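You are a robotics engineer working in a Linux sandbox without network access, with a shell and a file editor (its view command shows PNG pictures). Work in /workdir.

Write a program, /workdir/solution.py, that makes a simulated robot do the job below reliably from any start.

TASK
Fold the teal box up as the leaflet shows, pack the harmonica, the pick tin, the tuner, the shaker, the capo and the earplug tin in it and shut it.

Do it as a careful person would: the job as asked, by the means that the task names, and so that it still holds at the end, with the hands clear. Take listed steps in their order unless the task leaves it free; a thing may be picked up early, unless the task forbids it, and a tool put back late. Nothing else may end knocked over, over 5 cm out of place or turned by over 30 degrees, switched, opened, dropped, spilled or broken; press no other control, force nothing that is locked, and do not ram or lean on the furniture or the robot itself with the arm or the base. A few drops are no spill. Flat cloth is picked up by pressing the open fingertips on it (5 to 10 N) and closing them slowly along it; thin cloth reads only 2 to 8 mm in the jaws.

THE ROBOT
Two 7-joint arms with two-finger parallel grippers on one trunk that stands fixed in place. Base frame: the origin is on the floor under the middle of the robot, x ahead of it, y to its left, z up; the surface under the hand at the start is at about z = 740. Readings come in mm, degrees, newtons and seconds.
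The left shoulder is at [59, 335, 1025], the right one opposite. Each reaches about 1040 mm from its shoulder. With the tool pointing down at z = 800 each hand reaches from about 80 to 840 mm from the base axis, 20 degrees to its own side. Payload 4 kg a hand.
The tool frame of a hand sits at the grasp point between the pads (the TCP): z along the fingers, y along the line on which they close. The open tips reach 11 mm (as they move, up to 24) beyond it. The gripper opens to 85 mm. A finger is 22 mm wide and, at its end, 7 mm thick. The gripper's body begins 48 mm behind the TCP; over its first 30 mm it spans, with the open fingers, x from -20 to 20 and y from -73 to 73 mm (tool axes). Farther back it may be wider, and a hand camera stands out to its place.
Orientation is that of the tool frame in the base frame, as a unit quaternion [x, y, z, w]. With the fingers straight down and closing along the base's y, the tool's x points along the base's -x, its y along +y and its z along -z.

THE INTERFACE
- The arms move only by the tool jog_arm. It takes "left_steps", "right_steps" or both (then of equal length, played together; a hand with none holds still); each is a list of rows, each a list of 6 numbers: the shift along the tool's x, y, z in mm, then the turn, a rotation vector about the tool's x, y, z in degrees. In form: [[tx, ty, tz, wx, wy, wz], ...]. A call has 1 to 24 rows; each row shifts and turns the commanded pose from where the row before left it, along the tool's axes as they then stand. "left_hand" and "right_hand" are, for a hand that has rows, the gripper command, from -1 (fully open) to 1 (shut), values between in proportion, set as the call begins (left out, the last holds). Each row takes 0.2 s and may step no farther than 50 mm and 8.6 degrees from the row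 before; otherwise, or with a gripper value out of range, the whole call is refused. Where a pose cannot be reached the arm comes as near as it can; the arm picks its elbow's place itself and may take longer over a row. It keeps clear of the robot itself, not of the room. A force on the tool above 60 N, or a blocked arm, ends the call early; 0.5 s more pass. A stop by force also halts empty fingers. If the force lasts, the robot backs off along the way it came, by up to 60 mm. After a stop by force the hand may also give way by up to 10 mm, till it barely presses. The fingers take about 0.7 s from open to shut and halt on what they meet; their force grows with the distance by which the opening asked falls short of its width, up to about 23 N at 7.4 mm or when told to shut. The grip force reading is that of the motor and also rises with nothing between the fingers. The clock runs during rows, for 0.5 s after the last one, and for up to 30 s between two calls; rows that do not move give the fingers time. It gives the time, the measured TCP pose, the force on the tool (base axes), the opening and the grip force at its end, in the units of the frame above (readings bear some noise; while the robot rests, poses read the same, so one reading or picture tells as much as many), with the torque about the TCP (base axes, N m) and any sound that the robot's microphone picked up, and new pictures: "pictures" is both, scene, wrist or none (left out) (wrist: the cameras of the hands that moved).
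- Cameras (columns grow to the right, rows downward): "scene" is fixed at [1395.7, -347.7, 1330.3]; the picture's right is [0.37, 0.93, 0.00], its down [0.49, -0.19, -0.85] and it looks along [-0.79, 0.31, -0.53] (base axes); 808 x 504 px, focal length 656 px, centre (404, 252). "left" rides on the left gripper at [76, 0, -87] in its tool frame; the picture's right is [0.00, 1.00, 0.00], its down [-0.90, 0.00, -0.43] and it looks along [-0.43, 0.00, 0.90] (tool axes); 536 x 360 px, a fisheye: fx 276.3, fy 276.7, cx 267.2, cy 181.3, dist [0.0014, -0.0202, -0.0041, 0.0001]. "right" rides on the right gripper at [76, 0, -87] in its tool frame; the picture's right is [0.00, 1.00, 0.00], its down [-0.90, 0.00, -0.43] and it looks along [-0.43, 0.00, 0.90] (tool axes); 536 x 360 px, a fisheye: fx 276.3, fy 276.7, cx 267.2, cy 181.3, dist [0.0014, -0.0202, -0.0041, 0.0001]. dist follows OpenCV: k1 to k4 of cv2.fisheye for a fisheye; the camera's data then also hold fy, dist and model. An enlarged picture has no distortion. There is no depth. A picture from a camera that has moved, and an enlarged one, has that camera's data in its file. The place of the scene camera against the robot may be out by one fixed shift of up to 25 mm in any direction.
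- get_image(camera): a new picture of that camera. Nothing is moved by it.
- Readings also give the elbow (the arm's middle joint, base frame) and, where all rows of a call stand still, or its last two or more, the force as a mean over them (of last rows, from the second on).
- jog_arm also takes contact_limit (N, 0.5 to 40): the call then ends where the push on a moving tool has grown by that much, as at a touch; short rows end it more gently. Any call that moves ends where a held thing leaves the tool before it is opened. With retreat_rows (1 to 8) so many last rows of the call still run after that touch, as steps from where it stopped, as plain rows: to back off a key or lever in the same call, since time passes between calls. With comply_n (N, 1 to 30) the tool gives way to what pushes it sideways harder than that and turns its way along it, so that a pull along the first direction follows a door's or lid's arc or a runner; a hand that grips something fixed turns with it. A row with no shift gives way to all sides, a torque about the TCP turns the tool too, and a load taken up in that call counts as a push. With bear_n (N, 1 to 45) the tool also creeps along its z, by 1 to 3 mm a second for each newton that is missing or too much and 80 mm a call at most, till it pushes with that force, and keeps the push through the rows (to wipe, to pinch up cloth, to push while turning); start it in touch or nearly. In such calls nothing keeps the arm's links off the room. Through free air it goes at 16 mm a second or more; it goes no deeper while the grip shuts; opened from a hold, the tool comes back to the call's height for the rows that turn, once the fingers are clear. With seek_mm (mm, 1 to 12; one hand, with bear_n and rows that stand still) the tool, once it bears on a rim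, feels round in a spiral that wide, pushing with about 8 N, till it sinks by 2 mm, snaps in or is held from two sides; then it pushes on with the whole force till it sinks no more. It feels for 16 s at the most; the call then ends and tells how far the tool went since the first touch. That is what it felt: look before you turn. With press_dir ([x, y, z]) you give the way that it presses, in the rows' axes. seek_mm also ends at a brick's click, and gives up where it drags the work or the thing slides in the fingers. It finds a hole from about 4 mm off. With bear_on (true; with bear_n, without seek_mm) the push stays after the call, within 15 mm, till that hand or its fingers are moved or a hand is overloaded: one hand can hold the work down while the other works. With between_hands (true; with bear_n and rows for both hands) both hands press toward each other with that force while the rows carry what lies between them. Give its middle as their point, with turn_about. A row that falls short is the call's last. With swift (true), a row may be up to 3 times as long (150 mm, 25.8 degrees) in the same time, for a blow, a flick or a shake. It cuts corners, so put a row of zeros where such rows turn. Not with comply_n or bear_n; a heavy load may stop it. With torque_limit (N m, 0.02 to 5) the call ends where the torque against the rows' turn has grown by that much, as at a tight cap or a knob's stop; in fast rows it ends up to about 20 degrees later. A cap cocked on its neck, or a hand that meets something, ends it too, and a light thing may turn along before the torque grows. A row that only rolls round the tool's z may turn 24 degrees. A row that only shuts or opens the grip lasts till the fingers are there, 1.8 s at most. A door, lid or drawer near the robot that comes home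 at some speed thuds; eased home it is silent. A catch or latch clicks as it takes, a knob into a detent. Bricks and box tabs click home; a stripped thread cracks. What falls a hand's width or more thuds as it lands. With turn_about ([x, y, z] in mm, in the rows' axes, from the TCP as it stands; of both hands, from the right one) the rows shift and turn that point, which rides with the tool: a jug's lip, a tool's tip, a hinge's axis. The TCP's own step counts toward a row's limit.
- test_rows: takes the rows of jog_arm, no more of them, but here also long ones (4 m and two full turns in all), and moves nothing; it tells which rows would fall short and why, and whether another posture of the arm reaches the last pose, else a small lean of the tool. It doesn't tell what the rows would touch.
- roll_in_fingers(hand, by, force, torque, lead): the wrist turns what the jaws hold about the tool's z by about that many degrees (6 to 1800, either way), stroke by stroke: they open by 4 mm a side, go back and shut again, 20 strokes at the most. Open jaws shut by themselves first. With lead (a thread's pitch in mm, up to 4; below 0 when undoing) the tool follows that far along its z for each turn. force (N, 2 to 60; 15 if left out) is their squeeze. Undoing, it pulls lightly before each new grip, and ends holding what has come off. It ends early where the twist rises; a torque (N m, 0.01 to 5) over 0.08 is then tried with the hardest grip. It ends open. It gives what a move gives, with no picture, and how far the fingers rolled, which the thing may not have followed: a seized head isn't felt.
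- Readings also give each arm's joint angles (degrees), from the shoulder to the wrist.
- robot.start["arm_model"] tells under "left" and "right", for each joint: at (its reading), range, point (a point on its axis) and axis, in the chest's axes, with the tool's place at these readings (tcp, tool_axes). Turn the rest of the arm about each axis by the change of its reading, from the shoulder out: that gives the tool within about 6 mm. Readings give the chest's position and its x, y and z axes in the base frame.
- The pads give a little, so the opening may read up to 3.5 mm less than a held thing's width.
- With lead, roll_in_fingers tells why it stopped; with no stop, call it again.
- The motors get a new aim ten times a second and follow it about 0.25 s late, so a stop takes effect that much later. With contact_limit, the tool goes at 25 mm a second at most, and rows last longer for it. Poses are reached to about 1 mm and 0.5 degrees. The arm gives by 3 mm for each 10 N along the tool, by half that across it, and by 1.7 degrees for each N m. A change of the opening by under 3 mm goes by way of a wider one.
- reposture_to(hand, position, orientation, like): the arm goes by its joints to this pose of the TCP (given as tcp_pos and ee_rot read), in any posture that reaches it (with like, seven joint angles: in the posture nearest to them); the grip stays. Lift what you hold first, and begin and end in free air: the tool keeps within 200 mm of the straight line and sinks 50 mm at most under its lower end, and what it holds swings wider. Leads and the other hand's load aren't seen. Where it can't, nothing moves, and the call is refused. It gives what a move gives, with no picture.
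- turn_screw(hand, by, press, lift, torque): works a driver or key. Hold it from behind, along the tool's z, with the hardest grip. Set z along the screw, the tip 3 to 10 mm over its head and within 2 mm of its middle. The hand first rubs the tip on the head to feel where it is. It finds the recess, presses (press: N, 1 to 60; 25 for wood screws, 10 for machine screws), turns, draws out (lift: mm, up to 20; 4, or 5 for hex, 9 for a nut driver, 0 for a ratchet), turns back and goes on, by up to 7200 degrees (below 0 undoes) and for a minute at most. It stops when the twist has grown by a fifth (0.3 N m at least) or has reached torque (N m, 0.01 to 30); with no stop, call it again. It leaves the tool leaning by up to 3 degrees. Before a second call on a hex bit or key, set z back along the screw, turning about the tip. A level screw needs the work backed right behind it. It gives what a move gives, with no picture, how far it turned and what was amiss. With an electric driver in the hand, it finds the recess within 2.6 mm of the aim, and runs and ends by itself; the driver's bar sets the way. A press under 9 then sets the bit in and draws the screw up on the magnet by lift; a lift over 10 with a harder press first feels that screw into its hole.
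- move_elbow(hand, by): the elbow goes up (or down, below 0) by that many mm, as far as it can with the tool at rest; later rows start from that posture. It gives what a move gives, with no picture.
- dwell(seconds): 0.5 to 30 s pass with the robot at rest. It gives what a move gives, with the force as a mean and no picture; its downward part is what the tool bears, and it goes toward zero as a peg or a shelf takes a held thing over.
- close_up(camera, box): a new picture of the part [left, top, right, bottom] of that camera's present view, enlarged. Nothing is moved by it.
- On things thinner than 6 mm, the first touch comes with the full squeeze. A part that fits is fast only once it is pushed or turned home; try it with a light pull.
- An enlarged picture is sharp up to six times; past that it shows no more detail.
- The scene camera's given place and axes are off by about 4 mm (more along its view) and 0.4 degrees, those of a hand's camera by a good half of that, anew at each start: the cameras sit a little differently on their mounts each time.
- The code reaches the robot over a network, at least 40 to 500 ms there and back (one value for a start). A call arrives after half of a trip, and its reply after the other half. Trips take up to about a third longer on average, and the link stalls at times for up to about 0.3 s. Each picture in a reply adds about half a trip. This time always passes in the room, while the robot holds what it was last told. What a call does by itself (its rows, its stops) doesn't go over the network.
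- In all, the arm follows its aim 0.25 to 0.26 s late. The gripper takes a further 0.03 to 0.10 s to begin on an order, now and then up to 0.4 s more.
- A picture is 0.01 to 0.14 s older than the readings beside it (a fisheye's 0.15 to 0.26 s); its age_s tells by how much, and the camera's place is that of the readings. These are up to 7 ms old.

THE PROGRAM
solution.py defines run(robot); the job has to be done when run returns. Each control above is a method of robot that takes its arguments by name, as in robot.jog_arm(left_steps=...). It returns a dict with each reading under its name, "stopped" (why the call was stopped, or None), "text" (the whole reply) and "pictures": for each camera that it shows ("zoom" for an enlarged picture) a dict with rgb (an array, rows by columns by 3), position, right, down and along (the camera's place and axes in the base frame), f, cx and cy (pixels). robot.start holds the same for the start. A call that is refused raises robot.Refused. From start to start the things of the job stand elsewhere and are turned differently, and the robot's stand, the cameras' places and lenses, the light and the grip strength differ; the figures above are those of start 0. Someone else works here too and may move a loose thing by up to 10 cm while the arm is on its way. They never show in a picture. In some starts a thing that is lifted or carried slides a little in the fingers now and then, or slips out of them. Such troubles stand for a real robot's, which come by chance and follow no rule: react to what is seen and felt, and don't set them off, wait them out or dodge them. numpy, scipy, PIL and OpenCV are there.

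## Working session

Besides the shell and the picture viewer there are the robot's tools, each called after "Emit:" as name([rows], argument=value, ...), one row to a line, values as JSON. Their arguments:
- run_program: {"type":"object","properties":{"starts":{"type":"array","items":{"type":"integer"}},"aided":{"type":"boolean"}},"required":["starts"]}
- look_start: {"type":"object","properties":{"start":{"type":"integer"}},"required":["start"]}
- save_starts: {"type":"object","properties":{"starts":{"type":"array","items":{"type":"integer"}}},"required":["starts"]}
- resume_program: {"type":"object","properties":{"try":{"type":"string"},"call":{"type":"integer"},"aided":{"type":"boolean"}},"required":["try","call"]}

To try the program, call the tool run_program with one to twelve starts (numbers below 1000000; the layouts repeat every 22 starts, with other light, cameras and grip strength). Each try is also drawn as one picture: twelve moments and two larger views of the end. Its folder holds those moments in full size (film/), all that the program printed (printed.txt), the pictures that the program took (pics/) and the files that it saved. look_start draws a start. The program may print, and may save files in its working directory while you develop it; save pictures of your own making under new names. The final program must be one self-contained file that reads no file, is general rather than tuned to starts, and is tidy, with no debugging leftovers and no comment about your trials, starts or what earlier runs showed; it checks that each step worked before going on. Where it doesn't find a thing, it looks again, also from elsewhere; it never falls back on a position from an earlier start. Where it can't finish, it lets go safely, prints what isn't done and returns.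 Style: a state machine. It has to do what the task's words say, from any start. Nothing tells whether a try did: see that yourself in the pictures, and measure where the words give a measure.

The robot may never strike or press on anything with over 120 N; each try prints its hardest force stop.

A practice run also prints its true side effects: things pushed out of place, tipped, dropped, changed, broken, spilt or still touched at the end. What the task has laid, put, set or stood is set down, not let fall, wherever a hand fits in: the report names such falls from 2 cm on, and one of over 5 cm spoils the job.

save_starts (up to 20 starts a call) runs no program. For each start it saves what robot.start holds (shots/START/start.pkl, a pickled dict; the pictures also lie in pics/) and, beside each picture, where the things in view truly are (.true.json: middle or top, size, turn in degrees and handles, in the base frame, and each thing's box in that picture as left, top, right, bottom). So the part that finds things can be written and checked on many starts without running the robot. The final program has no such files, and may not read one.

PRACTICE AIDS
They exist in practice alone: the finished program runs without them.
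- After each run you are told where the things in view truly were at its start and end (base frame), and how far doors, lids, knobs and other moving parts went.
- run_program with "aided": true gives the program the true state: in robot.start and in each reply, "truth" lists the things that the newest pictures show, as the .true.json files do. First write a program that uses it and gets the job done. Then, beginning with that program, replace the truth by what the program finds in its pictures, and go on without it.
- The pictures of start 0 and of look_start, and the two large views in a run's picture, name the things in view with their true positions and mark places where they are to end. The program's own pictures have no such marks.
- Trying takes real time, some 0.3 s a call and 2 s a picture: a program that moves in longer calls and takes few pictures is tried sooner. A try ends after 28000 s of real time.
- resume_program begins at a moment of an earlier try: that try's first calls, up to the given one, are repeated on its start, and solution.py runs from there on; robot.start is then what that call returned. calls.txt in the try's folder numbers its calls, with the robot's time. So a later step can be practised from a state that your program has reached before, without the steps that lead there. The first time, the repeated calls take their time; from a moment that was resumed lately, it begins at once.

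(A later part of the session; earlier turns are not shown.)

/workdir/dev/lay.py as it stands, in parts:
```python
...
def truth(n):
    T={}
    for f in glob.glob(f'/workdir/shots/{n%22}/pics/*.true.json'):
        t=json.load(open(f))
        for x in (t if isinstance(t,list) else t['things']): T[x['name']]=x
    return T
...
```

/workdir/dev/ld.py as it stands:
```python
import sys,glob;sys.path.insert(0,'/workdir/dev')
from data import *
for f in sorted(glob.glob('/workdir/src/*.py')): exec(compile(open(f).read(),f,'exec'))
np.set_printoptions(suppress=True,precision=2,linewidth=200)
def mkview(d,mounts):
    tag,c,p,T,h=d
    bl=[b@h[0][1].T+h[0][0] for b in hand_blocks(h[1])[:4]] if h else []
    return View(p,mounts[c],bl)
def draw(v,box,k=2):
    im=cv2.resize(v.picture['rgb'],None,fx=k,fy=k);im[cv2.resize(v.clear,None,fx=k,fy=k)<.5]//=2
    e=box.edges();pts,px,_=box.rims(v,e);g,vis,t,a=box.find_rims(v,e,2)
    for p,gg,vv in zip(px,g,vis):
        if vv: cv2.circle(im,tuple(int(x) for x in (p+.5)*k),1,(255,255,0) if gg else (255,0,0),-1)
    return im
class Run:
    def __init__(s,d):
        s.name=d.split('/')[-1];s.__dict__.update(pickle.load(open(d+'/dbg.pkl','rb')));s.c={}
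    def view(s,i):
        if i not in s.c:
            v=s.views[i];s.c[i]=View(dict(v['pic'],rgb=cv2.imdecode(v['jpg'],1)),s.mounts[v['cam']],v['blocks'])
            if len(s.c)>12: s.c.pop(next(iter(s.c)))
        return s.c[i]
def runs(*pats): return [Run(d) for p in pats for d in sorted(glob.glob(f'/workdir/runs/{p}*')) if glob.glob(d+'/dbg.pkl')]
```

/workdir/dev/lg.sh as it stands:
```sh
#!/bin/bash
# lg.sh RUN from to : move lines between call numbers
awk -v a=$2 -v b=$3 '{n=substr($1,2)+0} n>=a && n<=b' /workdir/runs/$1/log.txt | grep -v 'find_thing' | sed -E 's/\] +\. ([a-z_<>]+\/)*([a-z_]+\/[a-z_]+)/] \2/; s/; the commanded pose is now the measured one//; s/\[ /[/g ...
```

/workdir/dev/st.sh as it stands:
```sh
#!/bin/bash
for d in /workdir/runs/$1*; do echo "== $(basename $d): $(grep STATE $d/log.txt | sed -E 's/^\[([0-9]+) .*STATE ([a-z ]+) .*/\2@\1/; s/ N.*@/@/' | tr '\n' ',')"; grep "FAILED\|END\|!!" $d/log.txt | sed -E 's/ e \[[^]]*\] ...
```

```bash
cd /workdir; dev/st.sh 036; cat dev/summ.py; python dev/summ.py 2>/dev/null | cut -c1-250 | head -50
```

```text
== 036_start44: survey@0,make room@27,centre@72,sides@95,ears@150,front wall@192,lid flaps@262,pack@321,shut@549,
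[258 418s] . front_wall/press R tip [ -0.4 -65.4 49.7] F [-7.1 -0.6 24.5] g 0 !! heard: click, click
[588 892s] . shut/tuck_flap R tip [ 0.6 -28.6 70.5] F [-0.2 -2.8 1.8] g 45 !! stopped in row 6 (right hand): the held thing left the tool
[599 914s] END done
== 036_start49: survey@0,make room@27,centre@42,sides@113,ears@168,front wall@218,lid flaps@287,pack@344,look again@519,look again@520,
[21 56s] . survey/calibrate/rest/travel L tip [-321.9 46.7 325.7] F [ 0.2 -0.3 -0.4] g 85 !! the left upper arm leant on something, up to 14 N
[22 60s] . survey/calibrate/travel R tip [-46.4 24.9 151.1] F [-0.4 0. -0.8] g 85 !! the left upper arm leant on something, up to 6 N
[283 484s] . front_wall/press R tip [ 0.2 -66.2 49.6] F [-8.7 -0.3 23.6] g 0 !! heard: click, click
[519 837s] FAILED pack the earplug tin could not be picked up
[520 839s] . look_again/tour/travel R tip [ 185.3 -102.5 205.8] F [-0.2 0.4 -0.4] g 85 !! right hand out of reach, approached as far as the arm can: row 1 (row 1: joint 4 at its end (1 is at the shoul
[520 839s] FAILED look again the right hand fell short of its aim
[520 839s] END stopped
== 036_start56: survey@0,make room@27,centre@73,sides@96,ears@149,front wall@190,lid flaps@259,pack@317,look again@330,pack@343,look again@368,
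[243 412s] . front_wall/roll_over R tip [ 0.6 -57.5 28.5] F [-0.9 1.4 2.7] g 36 !! stopped in row 3 (right hand): the held thing left the tool
[244 413s] . front_wall/roll_over R tip [ 1.1 -57.4 26. ] F [-0.5 1.7 2.1] g 37 !! stopped in row 1 (right hand): the held thing left the tool
[245 414s] . front_wall/roll_over R tip [ 0.6 -58. 23.3] F [1.1 1.7 2.5] g 34 !! stopped in row 1 (right hand): the held thing left the tool
[255 432s] . front_wall/press R tip [ 0.4 -65.6 49.5] F [-7.3 -2.9 27.8] g 0 !! heard: click, click
[328 550s] . pack/travel R tip [-149.3 39.4 73.5] F [ 1.5 -2.3 1.3] g 0 !! stopped in row 8 (right hand): the held thing left the tool
[328 550s] FAILED pack the right hand stopped in row 8 (right hand): the held thing left the tool
[368 612s] FAILED pack the harmonica is not where it was
[368 612s] END stopped
== 036_start60: survey@0,make room@27,centre@73,sides@96,ears@149,front wall@190,lid flaps@254,pack@313,look again@383,pack@392,look again@409,
[242 373s] . front_wall/roll_over R tip [ -0. -56.4 18.9] F [1.4 1.5 1.2] g 35 !! stopped in row 3 (right hand): the held thing left the tool
[250 388s] . front_wall/press R tip [ 0.6 -66.4 49.7] F [-7. -0.1 24.7] g 0 !! heard: click, click
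[329 503s] . pack/travel L tip [ 58.3 -16. 71.9] F [-0.3 0.1 0.2] g 34 !! left hand out of reach, approached as far as the arm can: row 19 (row 19: joint 4 at its end (1 is at the shoulder); short by 
[339 512s] . pack/set_down/shift L tip [ 54. -21. 79.] F [0.2 0.2 0.9] g 70 !! left hand out of reach, approached as far as the arm can: row 1 (row 1: joint 4 at its end (1 is at the shoulder); short 
[381 566s] FAILED pack the earplug tin is not where it was
[406 604s] FAILED pack the earplug tin is not where it was
[408 606s] . let_go/shift R tip [216.1 -50.2 175.3] F [-0.6 0.2 -0.5] g 74 !! right hand out of reach, approached as far as the arm can: row 1 (row 1: joint 4 at its end (1 is at the shoulder); short 
[409 611s] . let_go/shift R tip [191. -55.3 249.2] F [-0.4 -0.5 -0.3] g 74 !! right hand out of reach, approached as far as the arm can: row 4 (row 4: joint 4 at its end (1 is at the shoulder); short 
[409 611s] END stopped
import json,glob
for s in range(22):
    th={}
    for c in ['scene','left','right']:
        for t in json.load(open(f'shots/{s}/pics/000_{c}.true.json'))['things']:
            th.setdefault(t['name'],t)
    print('==',s)
    for n,t in th.items():
        if 'size' in t and 'centre' in t: print('  ',n,t['centre'],t['size'],t['yaw'])
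        elif 'size' in t: print('  ',n,t)
== 0
   teal box [623.0, -70.0, 741.0] [193.0, 143.0, 3.0] -5.0
   harmonica [408.0, -158.0, 750.0] [100.0, 27.0, 20.0] 44.0
   teal box inside {'name': 'teal box inside', 'top': [623.0, -68.0, 743.0], 'size': [166.0, 106.0], 'yaw': -5.0}
   pick tin [445.0, -14.0, 748.0] [56.0, 34.0, 17.0] 128.0
   tuner [352.0, -28.0, 751.0] [48.0, 38.0, 22.0] -176.0
   shaker [1011.0, 89.0, 750.0] [60.0, 32.0, 21.0] 177.0
   capo [837.0, -44.0, 749.0] [74.0, 30.0, 19.0] -37.0
   earplug tin [849.0, 80.0, 749.0] [39.0, 39.0, 19.0] 67.0
   leaflet [626.0, 379.0, 873.0] [420.0, 193.0, 265.0] 1.0
== 1
   teal box [617.0, -77.0, 741.0] [193.0, 143.0, 3.0] 16.0
   harmonica [399.0, -117.0, 750.0] [100.0, 27.0, 20.0] -92.0
   teal box inside {'name': 'teal box inside', 'top': [616.0, -76.0, 743.0], 'size': [166.0, 106.0], 'yaw': 16.0}
   pick tin [334.0, 37.0, 748.0] [56.0, 34.0, 17.0] -93.0
   tuner [303.0, -76.0, 751.0] [48.0, 38.0, 22.0] 130.0
   shaker [836.0, 160.0, 750.0] [60.0, 32.0, 21.0] -3.0
   capo [866.0, -57.0, 749.0] [74.0, 30.0, 19.0] 6.0
   earplug tin [1002.0, -76.0, 749.0] [39.0, 39.0, 19.0] -109.0
   leaflet [621.0, 375.0, 873.0] [420.0, 193.0, 265.0] -1.0
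== 2
   teal box [647.0, -48.0, 741.0] [193.0, 143.0, 3.0] 13.0
   harmonica [370.0, -72.0, 750.0] [100.0, 27.0, 20.0] 153.0
   teal box inside {'name': 'teal box inside', 'top': [646.0, -46.0, 743.0], 'size': [166.0, 106.0], 'yaw': 13.0}
   pick tin [390.0, 33.0, 748.0] [56.0, 34.0, 17.0] -89.0
   tuner [268.0, -107.0, 751.0] [48.0, 38.0, 22.0] 82.0
   shaker [958.0, 99.0, 750.0] [60.0, 32.0, 21.0] 122.0
   capo [852.0, 22.0, 749.0] [74.0, 30.0, 19.0] -86.0
   earplug tin [877.0, -103.0, 749.0] [39.0, 39.0, 19.0] 148.0
   leaflet [667.0, 391.0, 873.0] [420.0, 193.0, 265.0] -2.0
== 3
   teal box [594.0, -55.0, 741.0] [193.0, 143.0, 3.0] -14.0
   harmonica [343.0, -80.0, 750.0] [100.0, 27.0, 20.0] 135.0
   teal box inside {'name': 'teal box inside', 'top': [595.0, -53.0, 743.0], 'size': [166.0, 106.0], 'yaw': -14.0}
   pick tin [391.0, 25.0, 748.0] [56.0, 34.0, 17.0] -138.0
   tuner [378.0, 120.0, 751.0] [48.0, 38.0, 22.0] 79.0
   shaker [864.0, 106.0, 750.0] [60.0, 32.0, 21.0] 10.0
   capo [838.0, 27.0, 749.0] [74.0, 30.0, 19.0] -81.0
   earplug tin [806.0, -180.0, 749.0] [39.0, 39.0, 19.0] -169.0
   leaflet [576.0, 389.0, 873.0] [420.0, 193.0, 265.0] -1.0
== 4
   teal box [624.0, -16.0, 741.0] [193.0, 143.0, 3.0] 9.0
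   harmonica [390.0, -45.0, 750.0] [100.0, 27.0, 20.0] 124.0
   teal box inside {'name': 'teal box inside', 'top': [624.0, -14.0, 743.0], 'size': [166.0, 106.0], 'yaw': 9.0}
   pick tin [298.0, 71.0, 748.0] [56.0, 34.0, 17.0] 47.0
   tuner [393.0, 64.0, 751.0] [48.0, 38.0, 22.0] -60.0
   shaker [828.0, -151.0, 750.0] [60.0, 32.0, 21.0] 106.0
   capo [948.0, -166.0, 749.0] [74.0, 30.0, 19.0] -74.0
   earplug tin [880.0, -59.0, 749.0] [39.0, 39.0, 19.0] 30.0
== 5
```

```bash
cd /workdir; cat dev/t3.py dev/t5.py dev/data.py; ls runs/036_start44 runs/036_start44/film
```

```text
# offline test of the planners on the 22 layouts
from ld import *
from lay import truth
import time,types
class FR:
    start={'left_ee_rot':[0,1,0,0],'right_ee_rot':[0,1,0,0],'left_tcp_pos':[0,0,0],'right_tcp_pos':[0,0,0]}
ims=[]
for n in range(22):
    T=truth(n);c=Cell(FR);b=T['teal box'];c.box=Box(*b['centre'][:2],b['yaw']);o=vec(*b['centre'][:2])
    c.table=Table.__new__(Table);c.table.origin=o;e=-122 if 11<=n<=14 else -222
    c.table.borders=[(vec(*cos_sin(a)),d) for a,d in ([(-135,167.5),(45,352.5),(135,420),(-45,395)] if n==16 else [(-90,o[1]-e),(90,e+508-o[1]),(180,o[0]-(195 if n==5 else 243))])]
    c.things={k:Thing(k,(*T[k]['centre'][:2],T[k]['yaw'])) for k in KINDS}
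    t0=time.time();c.place=choose_place(c.table,c.things.values(),c.arms)
    k=.33;im=np.full((300,300,3),255,np.uint8);px=lambda P:np.int32(np.c_[(P[:,0]-150)*k,(400-P[:,1])*k])
    yy,xx=np.mgrid[:300,:300];im[c.table.margin(np.dstack([xx/k+150,400-yy/k]))<0]=200
    pl=lambda P,col:cv2.polylines(im,[px(P)],True,col)
    pl(laid(FLAT_OUTLINE,*c.box.place),(0,200,200));pl(laid(WORK_ZONE,*c.place),(0,0,255))
    for t in c.things.values(): pl(t.outline(),(0,0,0))
    out=[]
    def fetch(t):
        for i in range(6):
            if plan_grasp(c,t,c.arms): return
            s=plan_stroke(t,obstacles_for(c,t),c.table,c.arms);pl(np.array([t.place[:2],t.place[:2]+s]),(255,0,0));t.place=t.place+np.r_[s,0];out.append('>'+t.name[:2])
        out.append('STUCK')
    def pick_up(cell,t,arms):
        g=plan_grasp(c,t,arms)
        if not g: fetch(t);g=plan_grasp(c,t,c.arms)
        return g[0]
    def set_down(cell,arm,t,p,f):
        out.append(f'{arm.name[0]}:{t.name[:4]}{parking_place(c,arm,t)[0]:.0f}');pl(np.array([t.place[:2],p[:2]]),(0,160,0));t.place=p;pl(t.outline(),(0,160,0))
    import ld;ld.pick_up=pick_up;ld.set_down=set_down
    try: make_room(c)
    except Failed as e: out.append(str(e))
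    c.box=Box(*c.place);c.box.state['front wall']=90
    for nm in SLOTS:
        t=c.things[nm];fetch(t);t.place=free_slot(c,t);d=c.box.local(t.middle)[:2]-SLOTS[nm][:2]
        if norm(d)>.5: out.append(f'{nm}{d}')
    print(n,c.place,*out,round(time.time()-t0,1));cv2.putText(im,str(n),(3,20),0,.6,0,2);ims.append(im)
mont(ims,6)
from ld import *
names=sys.argv[1].split(',')
for r in runs(*sys.argv[2:]):
    o=r.name+': '
    for f in r.fits:
        if f['name'] not in names or not f['truth']: continue
        vs=[r.view(i) for i in f['views']];t=f['truth']
        th=Thing(f['name'],f['before'],f['size'],f['foot']).fit(vs,*f['args'])
        e=norm(th.place[:2]-t['centre'][:2])
        o+=f"{'S' if 'find' in f['where'] else ''}{e:.1f}/{wrap(th.place[2]-t['yaw'],180):.0f}:{th.score:.2f} "
    print(o)
import pickle,glob,cv2,numpy as np
def load(run='031'):
    return {int(d.split('start')[1]):pickle.load(open(d+'/data.pkl','rb')) for d in sorted(glob.glob(f'/workdir/runs/{run}_*'))}
def mont(ims,c,path='/workdir/pics/m.png',k=1):
    ims=[cv2.resize(i,None,fx=k,fy=k,interpolation=cv2.INTER_AREA) for i in ims]
    h=max(i.shape[0] for i in ims);w=max(i.shape[1] for i in ims)
    ims=[cv2.copyMakeBorder(i,0,h-i.shape[0],0,w-i.shape[1],0) for i in ims]
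    while len(ims)%c: ims.append(ims[0]*0)
    cv2.imwrite(path,np.vstack([np.hstack(ims[i:i+c]) for i in range(0,len(ims),c)])[:,:,::-1])
runs/036_start44:
calls.txt
dbg.pkl
film
film.png
log.txt
pics
printed.txt
solution.py

runs/036_start44/film:
00_0s.png
01_48s.png
02_76s.png
03_110s.png
04_158s.png
05_224s.png
06_280s.png
07_390s.png
08_540s.png
09_704s.png
10_783s.png
11_915s.png
```

```bash
cd /workdir; dev/lg.sh 036_start49 405 450; cd dev; python -c "
from lay import truth
for n in range(22):
    T=truth(n); print(n, [ (k[:4],int(T[k]['centre'][0]),int(T[k]['centre'][1])) for k in ('teal box','harmonica','pick tin','tuner','shaker','capo','earplug tin')])
"; python t3.py
```

```text
[406 677s] LOOK pack/look/track v117 [] True q 0.00 0.1s fw=89 wt=91(86) iw=96(93) f=52 ns=90 nfe=86(90) nbe=93(91) nW=92 fs=90 ffe=86(90) fbe=88 fW=98 x=532 y=-75 yaw=7
[407 680s] set_down/travel R tip [-7.7 -26.9 37.7] F [-0.3 -0.3 -0.2] g 30 
[408 680s]  fit pack/set_down v120 capo [529.7 -103.1    7. ] 0.62 err [0.7 -1.1] 0 z [769.0, 789.0] tilt 0
[409 682s] pack/set_down R tip [-10.8 -25.8 13.3] F [-0.6 -0.4 -0.3] g 30 
[410 684s] pack/set_down R tip [-9.6 -32.2 11.3] F [-2.5 0.5 5.9] g 30 
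[411 685s] set_down/grip R tip [-9.7 -32.4 11.3] F [0.1 -0.2 -0.6] g 36 
[412 688s] pack/set_down R tip [-11. -26.9 79. ] F [0.2 0.3 0.4] g 36 
[413 689s] set_down/shift R tip [-9.2 -27.9 105.3] F [-0.5 0.3 0.1] g 70 
[414 689s]  fit pack/set_down/recheck v121 capo [527.5 -110.6    7. ] 0.72 err [-0.5 -0.6] 0 z [743.0, 762.0] tilt 0
[415 692s] slide/travel R tip [281.4 -46.8 69.6] F [0.1 0.2 -0.7] g 70 
[416 692s]  fit pack/pick_up/slide/recheck v122 shaker [798.5 -88.  -43.9] 0.74 err [-0.5 -1. ] -1 z [740.0, 761.0] tilt 0
[417 694s] pick_up/slide R tip [273.5 -42. 44. ] F [0.3 -0.5 1. ] g 70 
[418 694s]  fit pack/pick_up/slide/recheck v123 shaker [798.5 -88.5 -43.9] 0.74 err [-0.5 -1.5] -1 z [740.0, 761.0] tilt 0
[419 696s] pick_up/slide R tip [273.2 -43.3 29. ] F [0.3 0.5 -0.3] g 0 
[420 698s] slide/press R tip [271.8 -43.3 24.7] F [1.2 0.4 4.8] g 0 
[421 701s] slide/press R tip [182.8 -55.9 24.7] F [0.6 0.4 3.2] g 0 
[422 702s] slide/shift R tip [181.4 -57.1 52.7] F [-0.4 -0.1 -0.4] g 0 
[423 706s] pick_up/travel R tip [172.9 -57.7 64.5] F [-0.5 0.9 -0.8] g 56 
[424 706s]  fit pack/pick_up/recheck v124 shaker [710.1 -111.3  -42.8] 0.77 err [-0.9 -0.3] 1 z [740.0, 761.0] tilt 0
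[425 708s] pack/pick_up R tip [171.8 -57.2 30.9] F [1.1 -1.1 0.2] g 56 
[426 708s]  fit pack/pick_up/recheck v125 shaker [710.1 -111.3  -43.9] 0.77 err [-0.9 -0.3] 0 z [740.0, 761.0] tilt 0
[427 710s] pack/pick_up R tip [174.5 -56.9 5.1] F [0.7 0.2 0.4] g 57 
[428 711s] pick_up/grip R tip [174.4 -56.8 4.8] F [0.2 -0.4 0.5] g 32 
[429 712s] pick_up/shift R tip [173. -56.9 17.3] F [0.2 0.3 0.3] g 32 
[430 718s] pack/travel R tip [-20.9 16.7 67.7] F [-0.6 0.6 0.2] g 32 
[433 718s] LOOK pack/look/track v126 [] True q 0.00 0.1s fw=88 wt=88 iw=94 f=52 ns=89 nfe=90 nbe=91 nW=91 fs=90 ffe=85(90) fbe=88 fW=97 x=533 y=-77 yaw=7
[434 721s] set_down/travel R tip [-23.8 15.6 37.2] F [0. 0.2 -0.1] g 32 
[435 721s]  fit pack/set_down v129 shaker [507.9 -70.4 -83. ] 0.46 err [0.9 -6.4] 0 z [773.0, 794.0] tilt 0
[436 723s] pack/set_down R tip [-22.7 25.1 14.4] F [-0.1 0.4 -1.7] g 32 
[437 724s] pack/set_down R tip [-22.8 25. 8.6] F [1. 1.4 0.2] g 32 
[438 726s] set_down/grip R tip [-22.9 24.9 8.5] F [0.2 0.3 -0.1] g 38 
[439 728s] pack/set_down R tip [-23.4 27.8 81.1] F [0.5 -0.8 0.1] g 38 
[440 729s] set_down/shift R tip [-23.6 26.9 106.1] F [0.2 0.2 -0.1] g 70 
[441 729s]  fit pack/set_down/recheck v130 shaker [507.2 -55.9 -83. ] 0.79 err [0.2 -0.9] 0 z [743.0, 764.0] tilt 0
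[442 733s] slide/travel R tip [398. -78.2 72.7] F [0.4 -0.5 0.1] g 70 
[443 733s]  fit pack/pick_up/slide/recheck v131 earplug tin [916.  -102.5    0. ] 0.80 err [-1.  -0.5] -89 z [740.0, 759.0] tilt 0
[444 735s] pick_up/slide R tip [387.9 -73.2 44. ] F [-0.8 0.4 0.6] g 70 
[445 735s]  fit pack/pick_up/slide/recheck v132 earplug tin [916.5 -103.     0. ] 0.82 err [-0.5 -1. ] -89 z [740.0, 759.0] tilt 0
[446 737s] pick_up/slide R tip [388.6 -73.2 31.5] F [0.6 -0.1 -0.6] g 0 
[447 739s] slide/press R tip [386.5 -72.1 26.1] F [1.6 0.7 3.7] g 0 
[448 743s] slide/press R tip [273.1 -89.2 6.9] F [3.1 -0.2 4.6] g 0 
[449 744s] slide/shift R tip [271. -89.9 30.9] F [-0.4 0.3 -0.5] g 0 
[450 746s] slide/travel R tip [282.7 -86.5 66.8] F [0.1 0.2 0.3] g 70 
0 [('teal', 623, -70), ('harm', 408, -158), ('pick', 445, -14), ('tune', 352, -28), ('shak', 1011, 89), ('capo', 837, -44), ('earp', 849, 80)]
1 [('teal', 617, -77), ('harm', 399, -117), ('pick', 334, 37), ('tune', 303, -76), ('shak', 836, 160), ('capo', 866, -57), ('earp', 1002, -76)]
2 [('teal', 647, -48), ('harm', 370, -72), ('pick', 390, 33), ('tune', 268, -107), ('shak', 958, 99), ('capo', 852, 22), ('earp', 877, -103)]
3 [('teal', 594, -55), ('harm', 343, -80), ('pick', 391, 25), ('tune', 378, 120), ('shak', 864, 106), ('capo', 838, 27), ('earp', 806, -180)]
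4 [('teal', 624, -16), ('harm', 390, -45), ('pick', 298, 71), ('tune', 393, 64), ('shak', 828, -151), ('capo', 948, -166), ('earp', 880, -59)]
5 [('teal', 481, -39), ('harm', 269, -86), ('pick', 326, -198), ('tune', 316, 141), ('shak', 799, -87), ('capo', 683, -137), ('earp', 917, -102)]
6 [('teal', 563, -87), ('harm', 372, 112), ('pick', 384, 201), ('tune', 337, -99), ('shak', 914, 32), ('capo', 765, 0), ('earp', 848, -38)]
7 [('teal', 606, -48), ('harm', 377, -132), ('pick', 355, 126), ('tune', 299, -27), ('shak', 840, 68), ('capo', 856, -121), ('earp', 909, 146)]
8 [('teal', 574, -91), ('harm', 367, -168), ('pick', 331, 21), ('tune', 339, -59), ('shak', 904, -4), ('capo', 854, -122), ('earp', 878, 97)]
9 [('teal', 634, -8), ('harm', 405, 108), ('pick', 439, -142), ('tune', 335, -130), ('shak', 923, 49), ('capo', 880, -73), ('earp', 943, -146)]
10 [('teal', 634, -27), ('harm', 404, 104), ('pick', 376, -171), ('tune', 420, -96), ('shak', 838, -102), ('capo', 933, 16), ('earp', 774, -201)]
11 [('teal', 632, 52), ('harm', 325, 12), ('pick', 320, 129), ('tune', 428, 175), ('shak', 989, 7), ('capo', 815, 147), ('earp', 905, -47)]
12 [('teal', 637, 41), ('harm', 390, 99), ('pick', 342, 205), ('tune', 362, 1), ('shak', 961, -7), ('capo', 909, 290), ('earp', 852, 55)]
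13 [('teal', 622, 21), ('harm', 346, 84), ('pick', 312, -47), ('tune', 318, 294), ('shak', 839, -37), ('capo', 749, 335), ('earp', 941, 105)]
14 [('teal', 599, 60), ('harm', 368, -46), ('pick', 429, 232), ('tune', 323, 208), ('shak', 822, -63), ('capo', 1002, 127), ('earp', 798, 9)]
15 [('teal', 597, -31), ('harm', 401, -110), ('pick', 403, 183), ('tune', 309, 62), ('shak', 915, -162), ('capo', 785, -151), ('earp', 841, 172)]
16 [('teal', 643, -226), ('harm', 444, -102), ('pick', 488, 27), ('tune', 372, 3), ('shak', 839, -527), ('capo', 929, -343), ('earp', 884, -156)]
17 [('teal', 605, -15), ('harm', 389, -132), ('pick', 310, -48), ('tune', 384, 137), ('shak', 972, 161), ('capo', 883, 173), ('earp', 870, -5)]
18 [('teal', 557, -62), ('harm', 372, -41), ('pick', 318, 99), ('tune', 295, -132), ('shak', 763, -50), ('capo', 811, 105), ('earp', 945, -66)]
19 [('teal', 569, -30), ('harm', 315, -121), ('pick', 335, 191), ('tune', 329, 73), ('shak', 753, -117), ('capo', 846, -171), ('earp', 778, -187)]
20 [('teal', 638, -26), ('harm', 354, -148), ('pick', 416, -6), ('tune', 293, -18), ('shak', 922, -41), ('capo', 898, 99), ('earp', 985, 68)]
21 [('teal', 596, -74), ('harm', 404, -174), ('pick', 406, -12), ('tune', 304, -135), ('shak', 856, -95), ('capo', 809, 38), ('earp', 892, 62)]
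0 [530. -75.   0.] r:tune43 r:harm97 r:pick150 >ea >ea >ca >ca >sh >sh >sh 5.1
1 [535. -75.   0.] r:harm253 >ea >ea >ea >ca >ca >sh 3.3
2 [530. -75.   0.] l:pick70 r:harm232 >ea >ea >ca >ca >sh >sh >sh 4.1
3 [530. -75.   0.] r:harm36 l:tune59 l:pick85 >ea >ea >ca >ca >sh >sh 5.8
4 [530. -75.   0.] r:harm80 l:tune121 >ea >ea >ca >ca >ca >ca >sh 4.8
5 [530. -75.   0.] r:capo111 >ea >ea >ea >sh 3.7
6 [545. -80.   0.] l:harm36 >ea >ea >ca >sh >sh 3.5
7 [530. -75.   0.] l:pick33 r:harm58 >ea >ea >ca >ca >sh >sh 4.5
8 [535. -75.  -5.] l:pick12 r:tune26 r:harm101 >ea >ea >ca >ca >sh >sh 5.6
9 [530. -75.   0.] r:tune21 l:harm100 r:pick159 >ea >ea >ca >ca >sh >sh 5.6
10 [530. -75.   0.] r:pick58 l:harm84 r:tune107 >ea >ea >ca >ca >ca >sh 5.8
11 [500.  15.   0.] l:pick52 l:harm51 l:tune169 >ea >ea >ca >sh >sh >sh >tu 5.8
12 [500.  15.   0.] r:pick71 l:tune93 l:harm118 >ea >ea >ca >ca >sh >sh >sh 5.7
13 [500.  15.   0.] r:pick20 l:harm61 >ea >ea >sh >sh 4.5
14 [500.  15.   0.] r:tune47 r:harm83 l:pick119 >ea >ca >ca >ca >sh 5.2
15 [530. -75.   0.] l:pick35 r:harm98 >ea >ca >sh >sh 4.4
16 [ 530. -145.    0.] l:tune72 l:pick199 l:harm355 >ha >ea >ea >ca >ca >sh 5.6
17 [530. -75.   0.] l:tune65 r:harm73 >ea >ea >ca >ca >sh >sh >sh 4.8
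18 [530. -75.   0.] l:pick10 r:harm59 >ea >ea >ca >sh 4.5
19 [535. -75.   0.] l:tune12 r:harm16 >ea >ea >ca >ca >ca >sh 4.5
20 [530. -75.   0.] r:harm29 r:pick121 >ea >ea >ea >ca >ca >sh >sh 4.7
21 [530. -75.   0.] r:pick95 r:harm303 >ea >ea >ca >sh >sh 4.6
```

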